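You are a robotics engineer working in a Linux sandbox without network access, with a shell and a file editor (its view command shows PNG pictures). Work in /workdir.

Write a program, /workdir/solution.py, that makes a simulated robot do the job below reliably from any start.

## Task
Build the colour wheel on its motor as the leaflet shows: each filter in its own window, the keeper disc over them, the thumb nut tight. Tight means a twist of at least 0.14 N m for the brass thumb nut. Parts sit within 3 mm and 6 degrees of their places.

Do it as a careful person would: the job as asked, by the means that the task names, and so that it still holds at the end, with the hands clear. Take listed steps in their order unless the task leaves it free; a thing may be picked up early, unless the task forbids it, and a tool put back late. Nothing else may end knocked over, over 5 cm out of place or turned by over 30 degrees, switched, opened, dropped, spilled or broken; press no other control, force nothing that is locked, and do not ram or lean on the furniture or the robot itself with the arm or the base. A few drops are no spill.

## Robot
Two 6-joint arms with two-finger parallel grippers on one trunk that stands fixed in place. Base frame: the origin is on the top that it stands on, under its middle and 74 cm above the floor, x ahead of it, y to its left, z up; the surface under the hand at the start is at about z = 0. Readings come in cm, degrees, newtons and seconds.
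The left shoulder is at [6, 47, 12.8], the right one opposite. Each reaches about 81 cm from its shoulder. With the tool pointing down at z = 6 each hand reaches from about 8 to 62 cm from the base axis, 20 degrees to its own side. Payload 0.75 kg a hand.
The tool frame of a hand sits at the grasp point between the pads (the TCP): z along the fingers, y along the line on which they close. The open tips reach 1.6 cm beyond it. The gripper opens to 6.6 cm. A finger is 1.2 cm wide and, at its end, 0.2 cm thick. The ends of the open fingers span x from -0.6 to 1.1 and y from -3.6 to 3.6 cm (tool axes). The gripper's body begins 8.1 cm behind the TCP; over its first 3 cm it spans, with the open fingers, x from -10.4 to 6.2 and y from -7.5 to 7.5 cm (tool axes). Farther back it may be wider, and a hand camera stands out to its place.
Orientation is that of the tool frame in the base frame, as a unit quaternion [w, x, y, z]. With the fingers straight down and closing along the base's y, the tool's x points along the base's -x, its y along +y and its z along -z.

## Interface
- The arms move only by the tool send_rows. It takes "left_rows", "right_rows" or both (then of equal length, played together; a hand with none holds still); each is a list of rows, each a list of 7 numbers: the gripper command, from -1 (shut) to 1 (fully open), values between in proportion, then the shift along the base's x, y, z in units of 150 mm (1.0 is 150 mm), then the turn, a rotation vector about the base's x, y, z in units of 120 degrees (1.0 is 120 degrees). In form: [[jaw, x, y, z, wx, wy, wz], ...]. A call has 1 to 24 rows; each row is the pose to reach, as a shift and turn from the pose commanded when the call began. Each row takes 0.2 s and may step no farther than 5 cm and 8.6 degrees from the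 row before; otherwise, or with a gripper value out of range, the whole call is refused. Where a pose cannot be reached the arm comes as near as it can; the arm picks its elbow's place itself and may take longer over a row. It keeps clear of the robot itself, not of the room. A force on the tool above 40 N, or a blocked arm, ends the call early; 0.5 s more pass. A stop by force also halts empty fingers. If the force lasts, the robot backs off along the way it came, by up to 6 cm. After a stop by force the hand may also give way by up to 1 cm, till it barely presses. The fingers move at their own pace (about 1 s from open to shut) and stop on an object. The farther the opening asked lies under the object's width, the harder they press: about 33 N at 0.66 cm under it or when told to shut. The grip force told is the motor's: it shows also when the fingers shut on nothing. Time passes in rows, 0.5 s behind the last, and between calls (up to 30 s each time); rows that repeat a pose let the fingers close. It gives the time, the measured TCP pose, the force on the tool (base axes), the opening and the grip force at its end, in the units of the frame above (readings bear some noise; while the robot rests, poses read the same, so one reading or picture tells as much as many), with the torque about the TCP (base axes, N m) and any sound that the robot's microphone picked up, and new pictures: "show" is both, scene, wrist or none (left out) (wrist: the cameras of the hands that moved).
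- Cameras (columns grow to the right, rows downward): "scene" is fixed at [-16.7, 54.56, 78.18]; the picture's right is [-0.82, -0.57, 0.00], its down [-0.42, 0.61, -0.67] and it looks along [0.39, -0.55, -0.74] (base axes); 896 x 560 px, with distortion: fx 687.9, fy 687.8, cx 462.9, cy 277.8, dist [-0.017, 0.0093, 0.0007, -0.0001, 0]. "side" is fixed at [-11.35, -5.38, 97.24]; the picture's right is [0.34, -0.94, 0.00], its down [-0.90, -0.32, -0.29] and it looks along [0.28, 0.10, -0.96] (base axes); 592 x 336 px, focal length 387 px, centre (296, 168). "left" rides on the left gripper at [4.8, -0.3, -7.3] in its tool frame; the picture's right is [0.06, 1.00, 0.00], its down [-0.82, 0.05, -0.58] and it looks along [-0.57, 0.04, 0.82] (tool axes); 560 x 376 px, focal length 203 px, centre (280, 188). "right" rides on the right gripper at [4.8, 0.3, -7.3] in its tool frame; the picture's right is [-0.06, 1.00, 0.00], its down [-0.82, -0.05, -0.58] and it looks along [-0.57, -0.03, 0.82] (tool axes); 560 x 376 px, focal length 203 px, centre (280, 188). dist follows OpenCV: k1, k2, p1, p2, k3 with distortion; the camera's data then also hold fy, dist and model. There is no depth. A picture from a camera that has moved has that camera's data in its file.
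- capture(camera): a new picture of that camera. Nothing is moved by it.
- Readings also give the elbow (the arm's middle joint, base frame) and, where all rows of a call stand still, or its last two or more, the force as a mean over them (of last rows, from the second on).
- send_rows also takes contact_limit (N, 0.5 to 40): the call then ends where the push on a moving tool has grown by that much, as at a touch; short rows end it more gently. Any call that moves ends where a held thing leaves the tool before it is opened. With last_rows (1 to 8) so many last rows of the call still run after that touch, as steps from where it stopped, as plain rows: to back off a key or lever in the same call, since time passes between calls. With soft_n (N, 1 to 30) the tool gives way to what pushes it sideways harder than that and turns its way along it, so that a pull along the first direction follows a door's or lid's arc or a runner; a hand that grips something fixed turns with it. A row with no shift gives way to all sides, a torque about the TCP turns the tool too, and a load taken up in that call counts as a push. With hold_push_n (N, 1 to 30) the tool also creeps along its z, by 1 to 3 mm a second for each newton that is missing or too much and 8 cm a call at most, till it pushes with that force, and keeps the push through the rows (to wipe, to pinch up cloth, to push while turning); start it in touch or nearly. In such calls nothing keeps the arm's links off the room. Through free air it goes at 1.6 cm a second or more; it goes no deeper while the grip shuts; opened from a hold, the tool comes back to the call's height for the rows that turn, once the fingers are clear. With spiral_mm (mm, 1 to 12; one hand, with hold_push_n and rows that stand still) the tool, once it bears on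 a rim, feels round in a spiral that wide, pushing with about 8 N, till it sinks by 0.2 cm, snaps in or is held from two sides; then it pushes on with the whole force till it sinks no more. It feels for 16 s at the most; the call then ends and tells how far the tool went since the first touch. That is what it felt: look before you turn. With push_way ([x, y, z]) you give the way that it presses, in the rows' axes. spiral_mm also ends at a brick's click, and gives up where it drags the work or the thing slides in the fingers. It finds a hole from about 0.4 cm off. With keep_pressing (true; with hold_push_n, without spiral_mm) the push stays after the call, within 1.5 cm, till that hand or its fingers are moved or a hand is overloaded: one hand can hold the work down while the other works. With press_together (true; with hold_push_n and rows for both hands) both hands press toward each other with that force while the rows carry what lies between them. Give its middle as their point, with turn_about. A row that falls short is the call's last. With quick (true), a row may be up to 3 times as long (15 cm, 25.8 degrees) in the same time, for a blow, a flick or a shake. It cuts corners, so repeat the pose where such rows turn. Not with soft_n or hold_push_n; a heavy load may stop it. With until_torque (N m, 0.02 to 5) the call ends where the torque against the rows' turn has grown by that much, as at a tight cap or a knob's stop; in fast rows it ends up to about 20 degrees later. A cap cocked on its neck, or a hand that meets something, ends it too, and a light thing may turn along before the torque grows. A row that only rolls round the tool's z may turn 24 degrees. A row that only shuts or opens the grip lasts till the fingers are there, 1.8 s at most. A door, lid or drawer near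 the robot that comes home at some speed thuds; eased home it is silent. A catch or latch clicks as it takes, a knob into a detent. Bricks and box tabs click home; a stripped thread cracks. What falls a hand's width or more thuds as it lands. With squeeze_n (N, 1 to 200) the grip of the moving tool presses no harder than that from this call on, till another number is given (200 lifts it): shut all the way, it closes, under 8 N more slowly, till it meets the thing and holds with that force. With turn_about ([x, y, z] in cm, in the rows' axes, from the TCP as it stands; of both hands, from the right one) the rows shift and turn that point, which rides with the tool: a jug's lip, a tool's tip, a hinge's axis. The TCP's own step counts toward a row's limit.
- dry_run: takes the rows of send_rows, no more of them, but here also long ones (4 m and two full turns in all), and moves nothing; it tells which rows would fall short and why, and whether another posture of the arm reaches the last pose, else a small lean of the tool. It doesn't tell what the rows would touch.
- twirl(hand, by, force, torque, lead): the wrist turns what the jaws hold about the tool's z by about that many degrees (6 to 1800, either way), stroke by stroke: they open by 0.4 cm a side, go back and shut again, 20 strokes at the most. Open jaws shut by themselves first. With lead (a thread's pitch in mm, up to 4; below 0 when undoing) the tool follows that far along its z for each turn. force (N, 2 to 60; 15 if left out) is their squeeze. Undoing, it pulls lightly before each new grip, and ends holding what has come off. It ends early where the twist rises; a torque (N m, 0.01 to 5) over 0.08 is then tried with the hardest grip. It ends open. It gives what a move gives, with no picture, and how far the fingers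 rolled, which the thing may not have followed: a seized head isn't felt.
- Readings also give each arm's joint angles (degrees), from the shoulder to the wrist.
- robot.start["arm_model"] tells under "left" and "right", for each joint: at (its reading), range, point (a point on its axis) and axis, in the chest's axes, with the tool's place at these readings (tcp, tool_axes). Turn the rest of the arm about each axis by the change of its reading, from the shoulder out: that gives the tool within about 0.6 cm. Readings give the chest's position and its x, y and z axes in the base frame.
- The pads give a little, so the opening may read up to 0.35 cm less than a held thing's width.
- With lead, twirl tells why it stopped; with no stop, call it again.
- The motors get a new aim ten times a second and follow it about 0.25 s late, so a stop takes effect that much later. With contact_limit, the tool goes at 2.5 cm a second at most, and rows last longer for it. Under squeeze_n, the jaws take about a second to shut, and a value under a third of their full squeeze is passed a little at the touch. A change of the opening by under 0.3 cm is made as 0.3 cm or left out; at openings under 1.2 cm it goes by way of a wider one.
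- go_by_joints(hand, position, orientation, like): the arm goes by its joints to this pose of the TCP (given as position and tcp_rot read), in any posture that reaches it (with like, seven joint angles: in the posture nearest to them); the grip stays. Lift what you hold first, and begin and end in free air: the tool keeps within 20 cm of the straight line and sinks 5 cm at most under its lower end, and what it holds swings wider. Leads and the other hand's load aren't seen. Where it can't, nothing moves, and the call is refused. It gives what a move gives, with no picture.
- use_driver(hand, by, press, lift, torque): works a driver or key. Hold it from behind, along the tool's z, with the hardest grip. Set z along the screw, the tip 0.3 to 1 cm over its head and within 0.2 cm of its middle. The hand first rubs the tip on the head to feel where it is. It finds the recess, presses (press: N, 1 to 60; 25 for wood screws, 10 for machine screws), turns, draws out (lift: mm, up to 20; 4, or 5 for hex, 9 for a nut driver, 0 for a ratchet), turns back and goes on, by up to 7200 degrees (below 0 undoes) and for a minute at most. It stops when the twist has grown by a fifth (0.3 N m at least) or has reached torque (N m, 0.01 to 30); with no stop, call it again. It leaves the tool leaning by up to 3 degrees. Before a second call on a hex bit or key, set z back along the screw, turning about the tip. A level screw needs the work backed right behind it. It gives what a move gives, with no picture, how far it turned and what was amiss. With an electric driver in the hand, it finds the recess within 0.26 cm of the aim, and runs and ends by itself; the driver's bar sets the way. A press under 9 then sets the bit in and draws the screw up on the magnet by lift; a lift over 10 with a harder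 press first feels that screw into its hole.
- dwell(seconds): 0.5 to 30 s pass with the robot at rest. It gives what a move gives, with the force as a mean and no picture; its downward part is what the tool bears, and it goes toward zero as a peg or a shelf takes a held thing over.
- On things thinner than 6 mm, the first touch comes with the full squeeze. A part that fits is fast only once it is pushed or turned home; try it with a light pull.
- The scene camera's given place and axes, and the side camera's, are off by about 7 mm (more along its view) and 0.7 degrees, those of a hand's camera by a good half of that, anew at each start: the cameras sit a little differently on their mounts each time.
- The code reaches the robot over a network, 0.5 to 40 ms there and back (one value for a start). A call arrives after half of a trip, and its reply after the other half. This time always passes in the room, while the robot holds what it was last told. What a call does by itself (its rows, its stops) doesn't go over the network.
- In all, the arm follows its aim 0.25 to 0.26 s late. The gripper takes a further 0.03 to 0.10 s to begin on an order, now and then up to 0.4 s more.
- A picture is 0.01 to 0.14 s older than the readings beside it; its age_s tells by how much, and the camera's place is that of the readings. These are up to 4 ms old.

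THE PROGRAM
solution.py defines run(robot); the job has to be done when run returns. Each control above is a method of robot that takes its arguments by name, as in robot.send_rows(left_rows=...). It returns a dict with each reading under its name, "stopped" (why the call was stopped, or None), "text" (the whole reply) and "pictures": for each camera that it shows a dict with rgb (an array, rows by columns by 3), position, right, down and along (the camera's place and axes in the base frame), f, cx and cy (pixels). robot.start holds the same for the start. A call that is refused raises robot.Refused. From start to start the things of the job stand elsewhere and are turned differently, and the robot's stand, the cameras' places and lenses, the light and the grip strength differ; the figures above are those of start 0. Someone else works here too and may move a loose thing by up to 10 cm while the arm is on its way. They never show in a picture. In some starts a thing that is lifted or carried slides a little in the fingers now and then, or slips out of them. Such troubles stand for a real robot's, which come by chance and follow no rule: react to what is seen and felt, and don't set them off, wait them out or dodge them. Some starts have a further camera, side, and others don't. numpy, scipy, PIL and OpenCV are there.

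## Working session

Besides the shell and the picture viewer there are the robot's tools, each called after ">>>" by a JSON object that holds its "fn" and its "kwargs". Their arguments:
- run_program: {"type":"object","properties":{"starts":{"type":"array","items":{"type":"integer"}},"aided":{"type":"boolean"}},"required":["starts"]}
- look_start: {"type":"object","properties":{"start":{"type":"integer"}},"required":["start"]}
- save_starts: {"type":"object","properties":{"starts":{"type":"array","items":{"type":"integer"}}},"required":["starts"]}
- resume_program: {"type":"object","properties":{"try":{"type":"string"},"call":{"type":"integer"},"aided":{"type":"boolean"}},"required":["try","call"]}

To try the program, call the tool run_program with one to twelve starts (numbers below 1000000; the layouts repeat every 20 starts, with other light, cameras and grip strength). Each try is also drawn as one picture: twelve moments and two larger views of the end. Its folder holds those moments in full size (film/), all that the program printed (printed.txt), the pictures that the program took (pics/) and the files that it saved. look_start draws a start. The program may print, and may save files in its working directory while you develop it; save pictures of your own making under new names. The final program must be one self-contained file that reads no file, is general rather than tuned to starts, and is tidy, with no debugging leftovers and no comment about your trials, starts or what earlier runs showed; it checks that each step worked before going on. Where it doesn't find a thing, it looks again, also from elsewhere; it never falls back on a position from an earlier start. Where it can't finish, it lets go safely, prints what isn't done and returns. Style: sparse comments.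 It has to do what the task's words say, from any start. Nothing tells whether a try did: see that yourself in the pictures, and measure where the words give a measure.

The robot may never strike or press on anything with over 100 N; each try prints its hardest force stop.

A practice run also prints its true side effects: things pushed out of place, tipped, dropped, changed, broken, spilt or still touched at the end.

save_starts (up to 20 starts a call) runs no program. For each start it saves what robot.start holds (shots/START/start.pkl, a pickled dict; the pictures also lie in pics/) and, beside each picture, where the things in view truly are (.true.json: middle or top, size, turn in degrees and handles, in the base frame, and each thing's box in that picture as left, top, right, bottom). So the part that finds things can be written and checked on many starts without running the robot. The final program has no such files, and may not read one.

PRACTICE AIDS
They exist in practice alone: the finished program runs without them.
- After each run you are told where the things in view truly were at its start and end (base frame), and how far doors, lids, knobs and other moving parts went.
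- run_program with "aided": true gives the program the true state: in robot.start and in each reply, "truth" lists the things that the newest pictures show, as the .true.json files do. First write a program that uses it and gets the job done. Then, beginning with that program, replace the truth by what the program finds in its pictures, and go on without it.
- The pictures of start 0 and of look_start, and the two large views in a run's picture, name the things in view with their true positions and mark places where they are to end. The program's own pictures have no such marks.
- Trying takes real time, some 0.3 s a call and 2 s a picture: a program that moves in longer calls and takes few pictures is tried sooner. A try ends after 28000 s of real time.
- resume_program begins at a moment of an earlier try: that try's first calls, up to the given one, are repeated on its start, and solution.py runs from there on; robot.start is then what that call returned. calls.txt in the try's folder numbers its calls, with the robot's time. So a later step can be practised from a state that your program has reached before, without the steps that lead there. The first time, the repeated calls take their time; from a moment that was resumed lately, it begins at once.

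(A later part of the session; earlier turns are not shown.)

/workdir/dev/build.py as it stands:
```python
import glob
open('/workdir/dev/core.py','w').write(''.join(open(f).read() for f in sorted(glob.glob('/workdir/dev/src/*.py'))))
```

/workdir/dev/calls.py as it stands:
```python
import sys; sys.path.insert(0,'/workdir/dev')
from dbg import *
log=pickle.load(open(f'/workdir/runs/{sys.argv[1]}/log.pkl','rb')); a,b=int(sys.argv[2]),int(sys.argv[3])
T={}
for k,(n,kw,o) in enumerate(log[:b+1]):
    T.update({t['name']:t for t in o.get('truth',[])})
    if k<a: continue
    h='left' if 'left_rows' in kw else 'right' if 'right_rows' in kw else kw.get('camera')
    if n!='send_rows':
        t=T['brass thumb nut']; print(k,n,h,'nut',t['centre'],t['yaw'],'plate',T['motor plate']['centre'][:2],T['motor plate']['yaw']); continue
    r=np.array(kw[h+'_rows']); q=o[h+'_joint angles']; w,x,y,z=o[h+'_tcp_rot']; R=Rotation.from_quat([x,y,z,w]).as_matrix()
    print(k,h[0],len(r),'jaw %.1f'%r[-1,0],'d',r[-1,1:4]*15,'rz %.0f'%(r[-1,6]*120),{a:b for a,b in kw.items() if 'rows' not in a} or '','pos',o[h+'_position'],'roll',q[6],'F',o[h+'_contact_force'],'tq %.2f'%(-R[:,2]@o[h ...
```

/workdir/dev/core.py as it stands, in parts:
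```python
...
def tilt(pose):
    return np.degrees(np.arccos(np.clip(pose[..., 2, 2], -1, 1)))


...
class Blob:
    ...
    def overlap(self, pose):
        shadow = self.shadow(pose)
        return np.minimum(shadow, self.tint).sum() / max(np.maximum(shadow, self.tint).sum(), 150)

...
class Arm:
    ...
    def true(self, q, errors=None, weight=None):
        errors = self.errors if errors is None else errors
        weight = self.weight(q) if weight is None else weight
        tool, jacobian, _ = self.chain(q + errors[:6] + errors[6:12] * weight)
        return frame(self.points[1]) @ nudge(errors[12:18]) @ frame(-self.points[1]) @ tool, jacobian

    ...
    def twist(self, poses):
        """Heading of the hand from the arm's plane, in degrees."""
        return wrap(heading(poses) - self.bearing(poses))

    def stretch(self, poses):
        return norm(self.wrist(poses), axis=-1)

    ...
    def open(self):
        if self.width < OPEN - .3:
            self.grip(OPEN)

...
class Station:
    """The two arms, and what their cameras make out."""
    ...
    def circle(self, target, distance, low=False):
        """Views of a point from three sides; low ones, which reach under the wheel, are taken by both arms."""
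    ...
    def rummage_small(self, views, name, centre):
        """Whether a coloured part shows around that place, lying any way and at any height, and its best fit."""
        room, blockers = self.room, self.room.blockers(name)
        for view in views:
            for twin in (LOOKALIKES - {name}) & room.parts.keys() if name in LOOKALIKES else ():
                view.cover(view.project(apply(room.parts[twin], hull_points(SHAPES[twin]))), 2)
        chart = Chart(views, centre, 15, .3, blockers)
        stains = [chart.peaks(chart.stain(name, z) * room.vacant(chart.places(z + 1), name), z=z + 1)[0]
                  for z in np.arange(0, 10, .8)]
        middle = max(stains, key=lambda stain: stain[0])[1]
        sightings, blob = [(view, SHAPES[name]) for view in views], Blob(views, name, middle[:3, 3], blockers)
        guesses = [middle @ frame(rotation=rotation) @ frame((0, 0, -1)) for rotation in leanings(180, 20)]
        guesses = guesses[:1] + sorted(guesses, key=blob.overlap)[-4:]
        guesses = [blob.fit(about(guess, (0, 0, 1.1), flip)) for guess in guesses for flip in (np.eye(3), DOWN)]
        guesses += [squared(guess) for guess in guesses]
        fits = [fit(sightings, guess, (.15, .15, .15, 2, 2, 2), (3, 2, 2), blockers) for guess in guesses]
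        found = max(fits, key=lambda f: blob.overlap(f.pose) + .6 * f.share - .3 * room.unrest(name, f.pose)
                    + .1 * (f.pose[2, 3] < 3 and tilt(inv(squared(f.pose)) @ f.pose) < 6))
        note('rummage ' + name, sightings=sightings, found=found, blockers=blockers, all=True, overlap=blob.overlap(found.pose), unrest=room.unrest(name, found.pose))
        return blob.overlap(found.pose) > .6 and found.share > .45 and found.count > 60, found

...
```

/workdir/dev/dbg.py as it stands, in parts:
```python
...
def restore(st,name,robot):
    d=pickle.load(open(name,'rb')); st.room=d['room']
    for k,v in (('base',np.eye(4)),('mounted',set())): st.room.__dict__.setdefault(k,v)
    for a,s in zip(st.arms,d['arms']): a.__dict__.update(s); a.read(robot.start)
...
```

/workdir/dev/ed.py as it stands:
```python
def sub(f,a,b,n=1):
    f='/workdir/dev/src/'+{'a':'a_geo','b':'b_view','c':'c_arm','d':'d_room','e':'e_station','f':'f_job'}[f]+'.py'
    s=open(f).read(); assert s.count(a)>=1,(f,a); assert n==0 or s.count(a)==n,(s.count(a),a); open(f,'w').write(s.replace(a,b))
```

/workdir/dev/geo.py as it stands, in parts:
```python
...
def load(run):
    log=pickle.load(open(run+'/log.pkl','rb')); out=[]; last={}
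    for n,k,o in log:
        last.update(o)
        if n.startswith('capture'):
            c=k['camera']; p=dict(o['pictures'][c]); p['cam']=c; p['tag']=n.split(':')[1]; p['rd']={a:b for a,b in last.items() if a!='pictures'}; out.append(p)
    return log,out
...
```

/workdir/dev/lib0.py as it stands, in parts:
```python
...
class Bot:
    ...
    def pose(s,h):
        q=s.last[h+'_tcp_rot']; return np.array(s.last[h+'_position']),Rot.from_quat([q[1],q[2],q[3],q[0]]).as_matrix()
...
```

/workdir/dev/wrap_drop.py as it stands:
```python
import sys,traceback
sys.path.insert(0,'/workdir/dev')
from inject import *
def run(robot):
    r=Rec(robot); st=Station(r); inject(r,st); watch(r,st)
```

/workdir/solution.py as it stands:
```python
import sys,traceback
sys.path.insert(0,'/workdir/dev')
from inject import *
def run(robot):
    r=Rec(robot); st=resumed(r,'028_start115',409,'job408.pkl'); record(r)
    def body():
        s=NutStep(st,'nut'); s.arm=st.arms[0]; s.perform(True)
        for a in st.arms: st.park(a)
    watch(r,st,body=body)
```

```bash
cd /workdir; cut -c1-200 runs/030_start115/notes.txt | sed 's/change=\[[^]]*\]//; s/yaw [-0-9.]* //g' | grep -v "sight wheel" | head -42
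```

```text
[9] rummage nut: share 0.67 n 171 at [22.74 -2.03  0.54] tilt 1.7 overlap=0.87 unrest=0.24 TRUE [22.73 -1.99  0.8 ] tilt 180
[16] rummage nut: share 0.57 n 397 at [22.76 -2.01  0.84] tilt 175.9 overlap=0.87 unrest=0.01 TRUE [22.73 -1.99  0.8 ] tilt 180
[16] plan nut: cost=15.22 yaw=217.5 lean=132.0 arm=right spots=15.0
[19] locate nut: share 0.70 n 81 at [22.93 -1.87  0.74] tilt 177.1  TRUE [22.73 -1.99  0.8 ] tilt 180
[21] locate nut: share 0.61 n 69 at [22.96 -1.8   0.69] tilt 177.9  TRUE [22.73 -1.99  0.8 ] tilt 180
[25] grasp: miss=[-0.13 -0.03 -0.07 -0.   -0.05  0.06]
[28] held nut: share 0.50 n 55 at [20.49 -4.49  4.08] tilt 176.1  width=2.49 TRUE [20.26 -4.62  4.  ] tilt 180
[28] set down nut: cost=17.52 at=[20.33 -6.41  1.98] lean=48.0 tilt=82.07 TRUE [20.26 -4.62  4.  ] tilt 180
[46] rummage nut: share 0.53 n 165 at [19.42 -5.86  1.29] tilt 85.5 overlap=0.69 unrest=0.02 TRUE [19.47 -5.93  1.2 ] tilt 90
[53] rummage nut: share 0.42 n 263 at [19.51 -5.84  1.27] tilt 86.3 overlap=0.73 unrest=0.01 TRUE [19.47 -5.93  1.2 ] tilt 90
[53] plan nut: cost=8.17 yaw=322.5 lean=-72.0 arm=left spots=15.0
[59] locate nut: share 0.83 n 80 at [19.55 -6.12  0.71] tilt 88.2  TRUE [19.47 -5.93  1.2 ] tilt 90
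[61] locate nut: share 0.80 n 74 at [19.44 -6.01  1.08] tilt 89.2  TRUE [19.47 -5.93  1.2 ] tilt 90
[63] grasp: miss=[ 0.03  0.06  0.09  0.01 -0.33 -0.11]
[66] held nut: share 0.92 n 72 at [19.37 -5.93  3.75] tilt 89.4  width=2.31 TRUE [19.37 -5.93  3.8 ] tilt 90
[66] set down nut: cost=6.33 at=[12.31 -9.81  2.42] lean=42.0 tilt=29.98 TRUE [19.37 -5.93  3.8 ] tilt 90
[81] rummage nut: share 0.58 n 148 at [12.73 -9.82  0.82] tilt 2.6 overlap=0.85 unrest=0.02 TRUE [12.71 -9.89  0.8 ] tilt 0
[88] rummage nut: share 0.54 n 275 at [12.75 -9.8   0.92] tilt 3.3 overlap=0.87 unrest=0.12 TRUE [12.71 -9.89  0.8 ] tilt 0
[88] plan nut: cost=0.21 yaw=45.0 lean=0.0 arm=right spots=1.0
[90] locate nut: share 0.00 n 0 at [12.41 -7.96  0.75] tilt 0.0  TRUE [17.39 -7.95  0.8 ] tilt 0
[90] trouble nut:  TRUE [17.39 -7.95  0.8 ] tilt 0
[98] rummage nut: share 0.57 n 147 at [17.49 -7.86  0.92] tilt 3.0 overlap=0.87 unrest=0.12 TRUE [17.39 -7.95  0.8 ] tilt 0
[105] rummage nut: share 0.55 n 279 at [17.51 -7.87  0.97] tilt 2.5 overlap=0.89 unrest=0.18 TRUE [17.39 -7.95  0.8 ] tilt 0
[105] plan nut: cost=0.0 yaw=75.0 lean=0.0 arm=right spots=1.0
[107] locate nut: share 0.76 n 64 at [17.57 -7.82  0.77] tilt 0.2  TRUE [17.39 -7.95  0.8 ] tilt 0
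[109] locate nut: share 0.81 n 68 at [17.54 -7.8   0.74] tilt 0.4  TRUE [17.39 -7.95  0.8 ] tilt 0
[110] grasp: miss=[ 0.03 -0.    0.12 -0.12  0.14 -0.12]
[113] held nut: share 0.73 n 61 at [17.52 -7.75  3.2 ] tilt 0.8  width=2.43 TRUE [17.39 -7.95  3.2 ] tilt 0
[113] set down nut: cost=0.51 at=[28.02 -2.03  2.32] lean=0.0 tilt=0.75 TRUE [17.39 -7.95  3.2 ] tilt 0
[119] plan nut: cost=0.54 yaw=292.5 lean=0.0 arm=left spots=0.0
[123] locate nut: share 0.68 n 57 at [27.66 -2.16  0.82] tilt 0.2  TRUE [27.83 -2.14  0.8 ] tilt 0
[125] locate nut: share 0.86 n 71 at [27.67 -2.14  0.81] tilt 0.2  TRUE [27.83 -2.14  0.8 ] tilt 0
[128] grasp: miss=[-0.05  0.11 -0.14  0.1   0.19 -0.13]
[131] held nut: share 0.88 n 69 at [27.63 -2.12  3.07] tilt 0.3  width=2.31 TRUE [27.73 -2.04  3.1 ] tilt 0
[133] held nut: share 0.77 n 60 at [30.67 11.74 11.33] tilt 0.3  width=2.31 TRUE [30.59 11.79 11.3 ] tilt 1
[133] sight keeper: share 0.80 n 41 at [30.74 11.64  7.32] tilt 0.1  TRUE [30.79 11.59  7.3 ] tilt 0
[138] above: miss=[ 0.04 -0.03  0.5 ] turn=[-0.35  0.   -0.01]
[139] below: miss=[ 0.04 -0.07 -0.64]
[141] stroke: stopped=0.0 torque=0.06 height=0.63 tips=1.11 crept=0.0
[146] turned nut: share 0.83 n 70 at [30.75 11.68  9.43] tilt 0.2 expected=[30.57 11.69  8.63] TRUE [30.79 11.59  9.4 ] tilt 0
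[149] regrip: miss=[-0.03  0.03  0.1 ]
[154] stroke: stopped=0.0 torque=0.07 height=0.55 tips=1.33 crept=0.14
```

```bash
cd /workdir/dev; python - <<'E'
from ed import sub
sub('e','''blob.overlap(found.pose) > .6 and found.share > .45 and found.count > 60, found''','''blob.overlap(found.pose) > .6 and found.share > .36 and found.count > 70, found''')
E
python build.py; cp wrap_drop.py ../solution.py
```

```text
(no output)
```

>>> {"fn": "run_program", "kwargs": {"starts": [120,121,122], "aided": true}}

```text
start 120: the program ran to its end; ended at 1116 s after 598 calls; force stops 0; side effects: none; picture: runs/031_start120/film.png
truly, at the start (base frame, cm): filter wheel middle [18.6, 29.0, 1.0], turned 142.0 degrees; red filter middle [39.6, -5.9, 0.9], turned -25.0 degrees; green filter middle [24.0, -9.0, 0.9], turned -131.0 degrees; blue filter middle [38.3, 8.9, 0.9], turned -57.0 degrees; yellow filter middle [28.3, -26.6, 0.9], turned -161.0 degrees; purple filter middle [10.7, -9.9, 0.9], turned 168.0 degrees; orange filter middle [37.3, 1.9, 0.9], turned -56.0 degrees; teal filter middle [28.7, -16.5, 0.9], turned 21.0 degrees; pink filter middle [15.7, -18.7, 0.9], turned 103.0 degrees; keeper disc middle [37.2, 26.3, 0.7], turned -12.0 degrees; brass thumb nut middle [36.1, -24.3, 0.8], turned 69.0 degrees; motor plate middle [21.0, 5.0, 4.7], turned -90.0 degrees; colour wheel leaflet middle [55.8, -3.8, 13.3], turned -88.0 degrees
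truly, at the end (base frame, cm): filter wheel middle [21.0, 5.0, 5.6], turned -91.0 degrees; red filter middle [16.7, 1.6, 5.6], turned 1.0 degrees; green filter middle [19.9, -0.4, 5.6], turned -150.0 degrees; blue filter middle [23.7, 0.2, 5.6], turned -66.0 degrees; yellow filter middle [26.2, 3.1, 5.6], turned 59.0 degrees; purple filter middle [10.7, -9.9, 0.9], turned 168.0 degrees; orange filter middle [29.9, 3.3, 1.7], turned -38.0 degrees; teal filter middle [20.1, 10.5, 5.6], turned 31.0 degrees; pink filter middle [16.8, 8.7, 5.6], turned 138.0 degrees; keeper disc middle [37.2, 26.3, 0.7], turned -12.0 degrees; brass thumb nut middle [36.1, -24.3, 0.8], turned 69.0 degrees; motor plate middle [21.0, 5.0, 4.7], turned -90.0 degrees; colour wheel leaflet middle [55.8, -3.8, 13.3], turned -88.0 degrees
DROP wheel carry; wheel: dropped
   at 80 true [19.8  18.57  1.2 ] tilt 4
DROP yellow carry; yellow: dropped
   at 140 true [26.8  -7.24  0.9 ] tilt 180
DROP blue carry; blue: dropped
   at 245 true [37.87 10.09  0.9 ] tilt 0
green: the right arm falls short of its aim
   at 293 true [23.71 -6.79  6.  ] tilt 43
DROP red carry; red: dropped
   at 347 true [22.03  1.24  7.4 ] tilt 0
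DROP pink carry; pink: dropped
   at 400 true [16.83 -5.39  0.9 ] tilt 180
teal: the right arm falls short of its aim
   at 503 true [ 28.89 -14.37   5.1 ] tilt 29
DROP orange carry; orange: dropped
   at 575 true [29.89  4.72  1.7 ] tilt 0
v/core.py", line 1196, in search
    sure, found = rummage(views, name, centre)
                  ~~~~~~~^^^^^^^^^^^^^^^^^^^^^
  File "/workdir/dev/inject.py", line 12, in rummage
    return old(s,views,name,centre)
  File "/workdir/dev/core.py", line 1157, in rummage_small
    note('rummage ' + name, sightings=sightings, found=found, blockers=blockers, all=True, overlap=blob.overlap(found.pose), unrest=room.unrest(name, found.pose))
    ~~~~^^^^^^^^^^^^^^^^^^^^^^^^^^^^^^^^^^^^^^^^^^^^^^^^^^^^^^^^^^^^^^^^^^^^^^^^^^^^^^^^^^^^^^^^^^^^^^^^^^^^^^^^^^^^^^^^^^^^^^^^^^^^^^^^^^^^^^^^^^^^^^^^^^^^^^^^^^
  File "/workdir/dev/dbg.py", line 42, in __call__
    for i,im in enumerate(ims): cv2.imwrite(f'f{n:03d}_{s.count}{"abcdef"[i] if all else ""}_{what.replace(" ","_")}.jpg',im,[1,88])
                                                                 ~~~~~~~~^^^
IndexError: string index out of range

calls 599 cpu 285

start 121: the program ran to its end; ended at 2109 s after 1050 calls; force stops 1, the hardest at 41 N; side effects: none; picture: runs/031_start121/film.png
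truly, at the start (base frame, cm): filter wheel middle [22.5, 18.1, 1.0], turned -71.0 degrees; red filter middle [43.1, 0.5, 0.9], turned -5.0 degrees; green filter middle [37.3, -22.6, 0.9], turned 149.0 degrees; blue filter middle [45.4, -13.2, 0.9], turned 54.0 degrees; yellow filter middle [48.6, -7.1, 0.9], turned -103.0 degrees; purple filter middle [30.4, -23.9, 0.9], turned -11.0 degrees; orange filter middle [15.5, -19.7, 0.9], turned 91.0 degrees; teal filter middle [25.6, -32.9, 0.9], turned -178.0 degrees; pink filter middle [6.4, -23.9, 0.9], turned -180.0 degrees; keeper disc middle [40.8, 20.6, 0.7], turned 27.0 degrees; brass thumb nut middle [27.0, -17.7, 0.8], turned -133.0 degrees; motor plate middle [31.0, -5.0, 4.7], turned -90.0 degrees; colour wheel leaflet middle [66.7, -10.1, 13.3], turned -80.0 degrees
truly, at the end (base frame, cm): filter wheel middle [31.1, -4.6, 5.6], turned -91.0 degrees; red filter middle [26.8, -8.1, 5.6], turned -66.0 degrees; green filter middle [30.1, -10.1, 5.6], turned 111.0 degrees; blue filter middle [33.8, -9.5, 5.6], turned -114.0 degrees; yellow filter middle [36.3, -6.6, 5.6], turned -98.0 degrees; purple filter middle [36.3, -2.8, 5.6], turned 26.0 degrees; orange filter middle [33.9, 0.2, 5.6], turned -13.0 degrees; teal filter middle [30.2, 0.9, 5.6], turned 85.0 degrees; pink filter middle [26.9, -1.0, 5.6], turned 15.0 degrees; keeper disc middle [31.1, -4.6, 7.3], turned -8.0 degrees; brass thumb nut middle [31.1, -4.6, 8.7], turned -155.0 degrees; motor plate middle [31.1, -4.6, 4.7], turned -92.0 degrees
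DROP wheel carry; wheel: dropped
   at 79 true [26.83  6.54  1.2 ] tilt 4
DROP yellow carry; yellow: dropped
   at 135 true [47.84 -7.8   0.9 ] tilt 0
DROP blue carry; blue: dropped
   at 183 true [ 44.47 -12.02   0.9 ] tilt 180
DROP green carry; green: dropped
   at 302 true [ 33.7  -15.71   0.9 ] tilt 0
DROP red carry; red: dropped
   at 357 true [42.38 -0.24  0.9 ] tilt 0
DROP pink carry; pink: dropped
   at 423 true [ 18.56 -10.32   0.9 ] tilt 180
   STOP 450 send_rows stopped in row 1 (right hand): the force on the tool passed its limit at 41 N (the readings are from after the stop); the commanded pose is now the measured one
pink: stopped in row 1 (right hand): the force on the tool passed its limit at 41 N (the readings are from after the stop); the commanded pose is now the measured one
   at 450 true [ 18.56 -10.32   0.9 ] tilt 180
DROP teal carry; teal: dropped
   at 576 true [ 30.41 -16.93   1.5 ] tilt 59
DROP orange carry; orange: dropped
   at 624 true [ 18.7  -16.02   0.9 ] tilt 180
DROP purple carry; purple: dropped
   at 743 true [ 32.52 -17.91   0.9 ] tilt 0
DROP keeper carry; keeper: dropped
   at 814 true [35.64  5.71  1.2 ] tilt 7
nut: the right arm falls short of its aim
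   at 894 true [ 28.12 -17.85   6.1 ] tilt 43
nut: the right arm falls short of its aim
   at 896 true [ 28.21 -17.45   8.8 ] tilt 45
   STOP 1040 send_rows stopped in row 4 (right hand): the torque grew by the amount asked; the commanded pose is now the measured one
The colour wheel is built and its nut is tight.
calls 1051 cpu 448

start 122: the program ran to its end; ended at 651 s after 351 calls; force stops 0; side effects: none; picture: runs/031_start122/film.png
truly, at the start (base frame, cm): filter wheel middle [29.1, 28.2, 1.0], turned -38.0 degrees; red filter middle [3.5, -28.0, 0.9], turned 25.0 degrees; green filter middle [1.6, -19.2, 0.9], turned 120.0 degrees; blue filter middle [47.1, -33.9, 0.9], turned 71.0 degrees; yellow filter middle [36.8, -17.1, 0.9], turned -85.0 degrees; purple filter middle [29.4, -12.5, 0.9], turned 111.0 degrees; orange filter middle [30.7, -26.0, 0.9], turned 17.0 degrees; teal filter middle [44.1, -18.6, 0.9], turned -65.0 degrees; pink filter middle [19.1, -15.1, 0.9], turned -177.0 degrees; keeper disc middle [42.6, 9.2, 0.7], turned 35.0 degrees; brass thumb nut middle [22.2, -22.5, 0.8], turned -69.0 degrees; motor plate middle [26.0, 0.0, 4.7], turned -90.0 degrees; colour wheel leaflet middle [62.9, -9.9, 13.3], turned -94.0 degrees
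truly, at the end (base frame, cm): filter wheel middle [26.0, 0.0, 5.6], turned -90.0 degrees; red filter middle [2.7, -25.9, 0.9], turned 20.0 degrees; green filter middle [25.0, -5.6, 5.6], turned 19.0 degrees; blue filter middle [28.8, -4.8, 5.6], turned 137.0 degrees; yellow filter middle [31.2, -1.9, 5.6], turned -147.0 degrees; purple filter middle [28.8, -12.7, 0.9], turned 107.0 degrees; orange filter middle [30.7, -26.0, 0.9], turned 17.0 degrees; teal filter middle [44.1, -18.6, 0.9], turned -65.0 degrees; pink filter middle [19.1, -15.1, 0.9], turned -177.0 degrees; keeper disc middle [42.6, 9.2, 0.7], turned 35.0 degrees; brass thumb nut middle [22.2, -22.5, 0.8], turned -69.0 degrees; motor plate middle [26.0, 0.0, 4.7], turned -90.0 degrees
DROP wheel carry; wheel: dropped
   at 79 true [28.93 16.05  1.1 ] tilt 4
DROP yellow carry; yellow: dropped
   at 134 true [ 34.47 -10.07   0.9 ] tilt 180
DROP blue carry; blue: dropped
   at 239 true [ 35.01 -11.69   0.9 ] tilt 0
DROP green carry; green: dropped
   at 290 true [20.26 -7.45  1.3 ] tilt 21
DROP red tumble; red: dropped
   at 345 true [  2.68 -22.91   0.9 ] tilt 0
Not finished: row 1 steps farther than a row can; nothing moved. Not mounted: keeper, nut, red, purple, orange, teal, pink.
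calls 350 cpu 152
```

```bash
cd /workdir; sed -i 's/"abcdef"\[i\]/"abcdefghijklmnop"[i]/' dev/dbg.py; f(){ awk -F'[][]' -v a=$2 -v b=$3 '$2>=a && $2<=b' runs/$1/notes.txt | grep -v -E "sight wheel|cocked" | sed 's/change=\[[^]]*\]//; s/yaw [-0-9.]* //g' | cut -c1-170; }; f 031_start121 423 470;  python dev/calls.py 031_start121 442 452 | cut -c1-190; f 031_start122 340 360; python dev/calls.py 031_start122 342 351 | cut -c1-190
```

```text
[423] trouble pink:  TRUE [ 18.56 -10.32   0.9 ] tilt 180
[432] rummage pink: share 0.71 n 130 at [ 18.51 -10.38   0.86] tilt 179.2 overlap=0.9 unrest=0.06 TRUE [ 18.56 -10.32   0.9 ] tilt 180
[439] rummage pink: share 0.63 n 342 at [ 18.57 -10.4    0.91] tilt 178.4 overlap=0.93 unrest=0.03 TRUE [ 18.56 -10.32   0.9 ] tilt 180
[439] plan pink: cost=15.83 yaw=120.0 lean=138.0 arm=right spots=15.0
[442] locate pink: share 0.73 n 88 at [ 18.48 -10.51   0.7 ] tilt 176.5  TRUE [ 18.56 -10.32   0.9 ] tilt 180
[444] locate pink: share 0.66 n 76 at [ 18.44 -10.55   0.7 ] tilt 173.9  TRUE [ 18.56 -10.32   0.9 ] tilt 180
[450] trouble pink:  TRUE [ 18.56 -10.32   0.9 ] tilt 180
[462] rummage pink: share 0.73 n 268 at [ 18.63 -10.41   0.84] tilt 177.5 overlap=0.91 unrest=0.13 TRUE [ 18.56 -10.32   0.9 ] tilt 180
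[469] rummage pink: share 0.66 n 481 at [ 18.57 -10.39   0.86] tilt 179.6 overlap=0.93 unrest=0.05 TRUE [ 18.56 -10.32   0.9 ] tilt 180
[469] plan pink: cost=15.95 yaw=315.0 lean=138.0 arm=right spots=15.0
442 capture right nut [27.0, -17.7, 0.8] -133.0 plate [31.0, -5.0] -90.0
443 r 5 jaw 0.4 d [ 1.4   1.82 -2.53] rz -0  pos [17.13, -11.18, 2.61] roll -43.7 F [-1.0, -6.4, 2.9] tq -0.03 w 4.5 0.0 
444 capture right nut [27.0, -17.7, 0.8] -133.0 plate [31.0, -5.0] -90.0
445 r 1 jaw 0.4 d [-0.27 -0.35 -0.37] rz 0  pos [17.04, -11.13, 2.49] roll -33.8 F [0.6, 1.7, 4.0] tq -0.05 w 4.5 0.1 
446 r 5 jaw 0.4 d [ 0.79  1.25 -0.53] rz 0  pos [17.31, -10.33, 1.8] roll -31.9 F [-2.9, -12.6, 13.9] tq 0.14 w 4.5 0.1 
447 r 1 jaw 0.4 d [ 0.32 -0.05 -0.18] rz -1  pos [17.26, -10.28, 1.79] roll -32.0 F [-6.7, -19.9, 25.9] tq 0.23 w 4.5 0.1 
448 r 1 jaw 0.4 d [ 0.4  -0.1  -0.15] rz -1  pos [17.21, -10.2, 1.76] roll -31.9 F [-5.8, -19.0, 27.2] tq 0.40 w 4.5 0.1 
449 r 1 jaw 0.4 d [ 0.46 -0.2   0.07] rz -2  pos [17.41, -10.38, 1.7] roll -31.9 F [-8.1, -25.7, 30.5] tq 0.51 w 4.5 0.0 
450 r 1 jaw 0.4 d [ 0.23  0.01 -0.06] rz -0  pos [17.46, -10.42, 1.69] roll -32.0 F [0.6, 0.1, -1.3] tq 0.04 w 4.5 0.0 STOP
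451 capture scene nut [27.0, -17.7, 0.8] -133.0 plate [31.0, -5.0] -90.0
452 r 5 jaw 0.4 d [-1.02 -2.15  2.49] rz -3  pos [16.44, -12.42, 3.93] roll -39.5 F [1.7, 6.3, -5.1] tq 0.04 w 4.5 0.0 
[341] held red: share 0.78 n 83 at [  3.47 -25.33   3.4 ] tilt 0.8  width=3.04 TRUE [  3.39 -25.24   3.4 ] tilt 0
[345] trouble red:  TRUE [  2.68 -22.91   0.9 ] tilt 0
342 r 11 jaw -1.0 d [-0.37 -0.99  3.2 ] rz 1  pos [2.5, -27.32, 7.9] roll 8.7 F [-0.9, 1.5, 2.2] tq 0.04 w 3.04 27.2 
343 r 2 jaw 0.5 d [0. 0. 0.] rz 0  pos [2.34, -27.34, 7.94] roll 7.5 F [-1.3, 0.4, 2.9] tq 0.04 w 4.83 0.0 
344 r 5 jaw 0.5 d [0.32 0.31 5.62] rz -1  pos [2.75, -27.24, 12.84] roll 5.5 F [-0.4, 2.1, -6.4] tq 0.08 w 4.83 0.0 
345 r 2 jaw -1.0 d [0. 0. 0.] rz 0  pos [2.8, -27.18, 13.03] roll 6.7 F [1.7, -3.2, -3.4] tq -0.05 w 0.0 21.5 
346 capture scene nut [22.2, -22.5, 0.8] -69.0 plate [26.0, 0.0] -90.0
347 r 5 jaw -1.0 d [ 0.5  -2.02  2.45] rz -1  pos [3.25, -29.07, 15.5] roll 6.9 F [1.2, 2.5, -5.0] tq -0.07 w 0.0 20.7 
348 r 2 jaw 1.0 d [0. 0. 0.] rz 0  pos [3.26, -29.03, 15.59] roll 7.0 F [-1.6, 2.2, -4.0] tq 0.02 w 6.55 0.1 
349 l 5 jaw 0.2 d [ 0.43 -0.26  0.12] rz 0  pos [24.43, 42.15, 19.72] roll 1.0 F [-3.6, 1.7, -3.2] tq 0.04 w 3.95 0.1 
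```

```bash
cd /workdir/dev; cat > t36.py <<'E'
from dbg import *
run='031_start122'; log=pickle.load(open(f'/workdir/runs/{run}/log.pkl','rb'))
class R: start=log[0][2]
r=R(); st=Station(r); r.start={a:b for e in log[:349] for a,b in e[2].items()}; restore(st,f'/workdir/runs/{run}/job345.pkl',r)
arm=st.arms[1]; print(np.degrees(arm.q),arm.pose[:3,3],arm.shoulder,st.room.parts['red'][:3,3])
def send(aims,*a,**k):
    for q in aims[:14]:
        T=arm.true(q)[0]; print(np.degrees(q).round(),T[:3,3],round(180-tilt(T)),round(arm.twist(T)),round(arm.stretch(T)))
    raise SystemExit
arm.send=send; arm.width=6.6
st.circle(np.array([*st.room.parts['red'][:2,3],1]),28)
E
python t36.py
```

```text
[102.09 -71.55 159.48  -4.39  44.54   7.01] [  4.02 -27.08  15.23] [  6.15 -44.4   12.96] [  3.47 -25.23   0.04]
[  47.  -42.  151.   43.   79. -107.] [  4.12 -26.94  15.47] 44 98 21
[ 51. -49. 152.  41.  75. -94.] [  3.63 -27.3   15.43] 41 87 21
[ 58. -55. 151.  37.  70. -79.] [  3.5  -27.12  16.41] 39 73 21
[ 70. -60. 151.  29.  63. -57.] [  3.14 -27.18  16.93] 36 52 21
[ 93. -62. 150.  10.  56. -18.] [  2.75 -27.23  17.46] 34 17 22
[115. -60. 147. -11.  59.  21.] [  2.39 -27.39  17.75] 31 -17 23
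[125. -56. 144. -19.  65.  42.] [  2.05 -27.46  18.22] 28 -36 24
[128. -52. 142. -21.  69.  52.] [  1.72 -27.53  18.68] 26 -47 26
[130. -49. 139. -20.  73.  58.] [  1.27 -27.69  19.08] 23 -54 27
[130. -46. 136. -19.  76.  64.] [  0.94 -27.77  19.53] 20 -60 28
[129. -43. 134. -17.  79.  70.] [  0.7  -27.81  19.98] 18 -66 30
[128. -41. 131. -15.  82.  75.] [  0.37 -27.88  20.43] 15 -72 31
[127. -39. 129. -13.  84.  81.] [  0.04 -27.96  20.89] 12 -79 32
[125. -37. 126. -11.  86.  87.] [ -0.29 -28.03  21.34] 10 -85 33
```

```bash
cd /workdir; ls; ls dev dev/src; wc -l dev/src/*; cat dev/src/a_geo.py
```

```text
dev
pics
runs
shots
solution.py
start0
dev:
D.pkl
Ts.pkl
__pycache__
a.png
b.png
ba.py
build.py
c.png
calls.py
core.py
core022.py
dbg.py
dbg022.py
ed.py
final.py
final_a.py
geo.py
grab.py
inject.py
ins.py
ins2.py
kin.py
leaf.py
lib0.py
mont.py
mv.py
ov.py
ov0.png
ov1.png
ov2.png
ov3.png
ov4.png
path.py
plot.py
replay.py
rp.py
src
src022
st.py
t1.py
t10.py
t11.py
t12.py
t13.py
t14.py
t15.py
t16.py
t17.py
t18.py
t19.py
t2.py
t20.py
t21.py
t22.py
t23.py
t24.py
t25.py
t26.py
t27.py
t28.py
t29.py
t3.py
t30.py
t31.py
t32.py
t33.py
t34.py
t35.py
t36.py
t4.py
t5.py
t6.py
t7.py
t8.py
t9.py
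tw.py
wrap_drop.py
wrap_full.py
wrap_r.py
zoom.py

dev/src:
a_geo.py
b_view.py
c_arm.py
d_room.py
e_station.py
f_job.py
  221 dev/src/a_geo.py
  298 dev/src/b_view.py
  253 dev/src/c_arm.py
  183 dev/src/d_room.py
  250 dev/src/e_station.py
  436 dev/src/f_job.py
 1641 total
"""Builds the colour wheel: wheel on the motor, eight filters, keeper disc, thumb nut.

Lengths are in cm. Each arm is first calibrated against the motor plate with its hand
camera. Every part is then measured before the grasp, in the hand, and in its place.
"""
from collections import namedtuple
from contextlib import suppress
from functools import cached_property

import cv2
import numpy as np
from scipy.ndimage import gaussian_filter, label
from scipy.optimize import least_squares
from scipy.spatial.transform import Rotation

inv, norm = np.linalg.inv, np.linalg.norm
DOWN = np.diag([-1., 1., -1.])


class Trouble(Exception):
    """A step did not work."""


class Missing(Trouble):
    """A search of the whole table did not find the part."""


def note(what, **things):
    pass


# ---------------------------------------------------------------- geometry

def turn(vector):
    return cv2.Rodrigues(np.asarray(vector, float))[0]


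def yawed(degrees):
    c, s = np.cos(np.radians(degrees)), np.sin(np.radians(degrees))
    return np.array([[c, -s, 0], [s, c, 0], [0, 0, 1]])


def tipped(bearing, degrees):
    """Rotation that leans the z axis toward that bearing."""
    return turn(yawed(bearing) @ (0, np.radians(degrees), 0))


def frame(position=(0, 0, 0), rotation=np.eye(3)):
    pose = np.eye(4)
    pose[:3, :3], pose[:3, 3] = rotation, position
    return pose


def flat(x, y, yaw=0., z=0.):
    return frame((x, y, z), yawed(yaw))


def nudge(x):
    return frame(x[:3], turn(x[3:]))


def raised(pose, height):
    return frame((0, 0, height)) @ pose


def about(pose, point, rotation):
    """The pose turned about one of its own points."""
    return pose @ frame(point, rotation) @ inv(frame(point))


def unit(vectors):
    return vectors / (norm(vectors, axis=-1, keepdims=True) + 1e-12)


def apply(pose, points):
    return np.asarray(points, float) @ pose[:3, :3].T + pose[:3, 3]


def carry(poses, points):
    return np.einsum('nij,pj->npi', poses[:, :3, :3], points) + poses[:, None, :3, 3]


def gap(a, b):
    """Shift and rotation vector that lead from pose b to pose a."""
    return np.r_[a[:3, 3] - b[:3, 3], Rotation.from_matrix(a[:3, :3] @ b[:3, :3].T).as_rotvec()]


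def wrap(degrees):
    return (degrees + 180) % 360 - 180


def heading(pose):
    return np.degrees(np.arctan2(-pose[..., 0, 1], pose[..., 1, 1]))


def tilt(pose):
    return np.degrees(np.arccos(np.clip(pose[..., 2, 2], -1, 1)))


def leaning(pose):
    """The bearing toward which the z axis leans."""
    return np.degrees(np.arctan2(pose[1, 2], pose[0, 2]))


def upright(pose, z=0.):
    return flat(pose[0, 3], pose[1, 3], heading(pose), z)


def stands(pose):
    """Whether a part stands upright on the table."""
    return tilt(pose) < 6 and pose[2, 3] < .4


def squared(pose):
    """A small part turned about its middle till it stands, lies on its side or is upside down."""
    return frame(apply(pose, (0, 0, 1)), tipped(leaning(pose), 90 * round(tilt(pose) / 90))) @ frame((0, 0, -1))


def tool_axes(yaw, lean):
    """Fingers down; a positive lean swings them away from the camera's side."""
    return yawed(yaw) @ DOWN @ turn([0, -np.radians(lean), 0])


def ring(radius, z, count, centre=(0, 0), span=180):
    """Edge samples are rows of a point and its tangent."""
    a = np.radians(span * ((2 * np.arange(count) + 1) / count - 1))
    c, s = np.cos(a), np.sin(a)
    return np.c_[centre[0] + radius * c, centre[1] + radius * s, z + 0 * a, -s, c, 0 * a]


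def line(a, b, count):
    a, b = np.asarray(a, float), np.asarray(b, float)
    t = (np.arange(count)[:, None] + .5) / count
    return np.c_[a + (b - a) * t, np.tile((b - a) / norm(b - a), (count, 1))]


def outline(corners, count):
    return np.vstack([line(a, b, count) for a, b in zip(corners, np.roll(corners, -1, 0))])


# ---------------------------------------------------------------- the things

# solids: upright cylinders (radius, bottom, top); grip: radius and top of what the pads take
Shape = namedtuple('Shape', 'edges solids grip')

# Counter-clockwise from the wheel's mark, and in the order of the leaflet's steps.
WINDOWS = ('red', 'green', 'blue', 'yellow', 'purple', 'orange', 'teal', 'pink')
FILTER_STEPS = ('yellow', 'blue', 'green', 'red', 'pink', 'teal', 'orange', 'purple')
HUES = dict(red=1, orange=27, nut=43, yellow=56, green=130, teal=179, blue=228, purple=272, pink=322)
LOOKALIKES = {'nut', 'yellow'}

COLLAR_TOP, FLAT_TOP, SHAFT_TOP, THREAD_LEAD = 4.6, 5.8, 9.4, .125
DISC_TOP, HUB_TOP, PLUG, FILTER_TOP, KEEPER_TOP, NUT_TOP = .78, 2.0, .6, 1.8, 1.4, 1.5
SEAT_HEIGHTS = dict(wheel=COLLAR_TOP, keeper=COLLAR_TOP + HUB_TOP, nut=COLLAR_TOP + HUB_TOP + KEEPER_TOP)
POST_MARK = (-8.35, 0, 4.91)


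def window_centre(colour):
    return yawed(40 * (WINDOWS.index(colour) + 1))[:2, :2] @ (-5.6, 0)


PLATE = Shape(
    np.vstack([outline([(-9, -8.5, .8), (9, -8.5, .8), (9, 8.5, .8), (-9, 8.5, .8)], 28)]
              + [ring(.365, .97, 10, (x, y)) for x in (-7.5, 7.5) for y in (-7, 7)]),
    [(3., .9, COLLAR_TOP), (.7, COLLAR_TOP, SHAFT_TOP)], None)
BLANK_WHEEL = Shape(
    np.vstack([ring(7.55, DISC_TOP, 90), ring(1.67, HUB_TOP, 36)]),
    [(7.55, 0, DISC_TOP), (1.67, DISC_TOP, HUB_TOP)], (1.67, HUB_TOP))
WHEEL = BLANK_WHEEL._replace(edges=np.vstack(
    [BLANK_WHEEL.edges, ring(.9, DISC_TOP, 18, (-5.6, 0)), ring(.67, HUB_TOP, 12, span=125),
     line((-.44, -.4, HUB_TOP), (-.44, .4, HUB_TOP), 4)]
    + [ring(1.33, DISC_TOP, 18, window_centre(c)) for c in WINDOWS]))
FILTER = Shape(
    np.vstack([ring(1.6, FILTER_TOP, 56), ring(1.6, PLUG, 56), ring(1.19, FILTER_TOP, 28), ring(1.2, 0, 40)]),
    [(1.6, PLUG, FILTER_TOP), (1.2, 0, PLUG)], (1.6, FILTER_TOP))
KEEPER = Shape(
    np.vstack([ring(4.45, .16, 60), ring(1.39, KEEPER_TOP, 32), ring(.41, KEEPER_TOP, 16)]),
    [(4.45, 0, .16), (1.39, .16, KEEPER_TOP)], (1.39, KEEPER_TOP))
NUT = Shape(
    np.vstack([ring(1.27, NUT_TOP, 40), ring(.43, NUT_TOP, 24), ring(1.3, .33, 40),
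               ring(1., 0, 32), ring(.43, 0, 24)]),
    [(1.27, .33, NUT_TOP), (1., 0, .33)], (1.27, NUT_TOP))


def on_leaflet(left, up):
    """A point of the leaflet's board, which leans back from its front edge."""
    return np.array([.5 * up, left, .866 * up])


LEAFLET = Shape(outline([on_leaflet(21, .8), on_leaflet(21, 30.7), on_leaflet(-21, 30.7), on_leaflet(-21, .8)], 40),
                [], None)
LEAFLET_SPOTS = [(name, on_leaflet(left, up)) for name, left, up in (
    ('red', -17.1, 4.9), ('green', -18.2, 6.7), ('blue', -17.9, 8.7), ('yellow', -16.2, 10),
    ('purple', -14.2, 10.1), ('orange', -12.6, 8.7), ('teal', -12.2, 6.7), ('pink', -13.3, 4.9),
    ('orange', 8.8, 7), ('yellow', 1.2, 7), ('nut', 4.9, 8.3))]
SHAPES = dict(wheel=WHEEL, keeper=KEEPER, nut=NUT, **{c: FILTER for c in WINDOWS})


def loaded_wheel(colours):
    centres, top = [window_centre(colour) for colour in colours], DISC_TOP - PLUG + FILTER_TOP
    return WHEEL._replace(edges=np.vstack([WHEEL.edges] + [ring(1.6, top, 12, centre) for centre in centres]),
                          solids=WHEEL.solids + [(1.6, DISC_TOP, top, *centre) for centre in centres])


def solids_of(shape, pose, margin=0.):
    return [(pose @ flat(*centre) if centre else pose, r + margin, low - margin, top + margin)
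            for r, low, top, *centre in shape.solids]


def finger_corners(width, heights):
    """Camera-side outer and far-side inner edge of the +y finger at heights over its tip."""
    h = np.asarray(heights, float)[:, None]
    return ((.83, width / 2 + .184, 1.6) + h * (.201, .437, -1),
            (-.126, width / 2, 1.6) + h * (-.365, .101, -1))


def finger_edges(width):
    outer, inner = finger_corners(width, (.15, 3, 5))
    edges = np.vstack([line(outer[0], outer[1], 14), line(inner[0], inner[2], 16),
                       line((.69, width / 2, 1.6), (.02, width / 2, 1.6), 5)])
    return np.vstack([edges, edges * (1, -1, 1, 1, -1, 1)])
```

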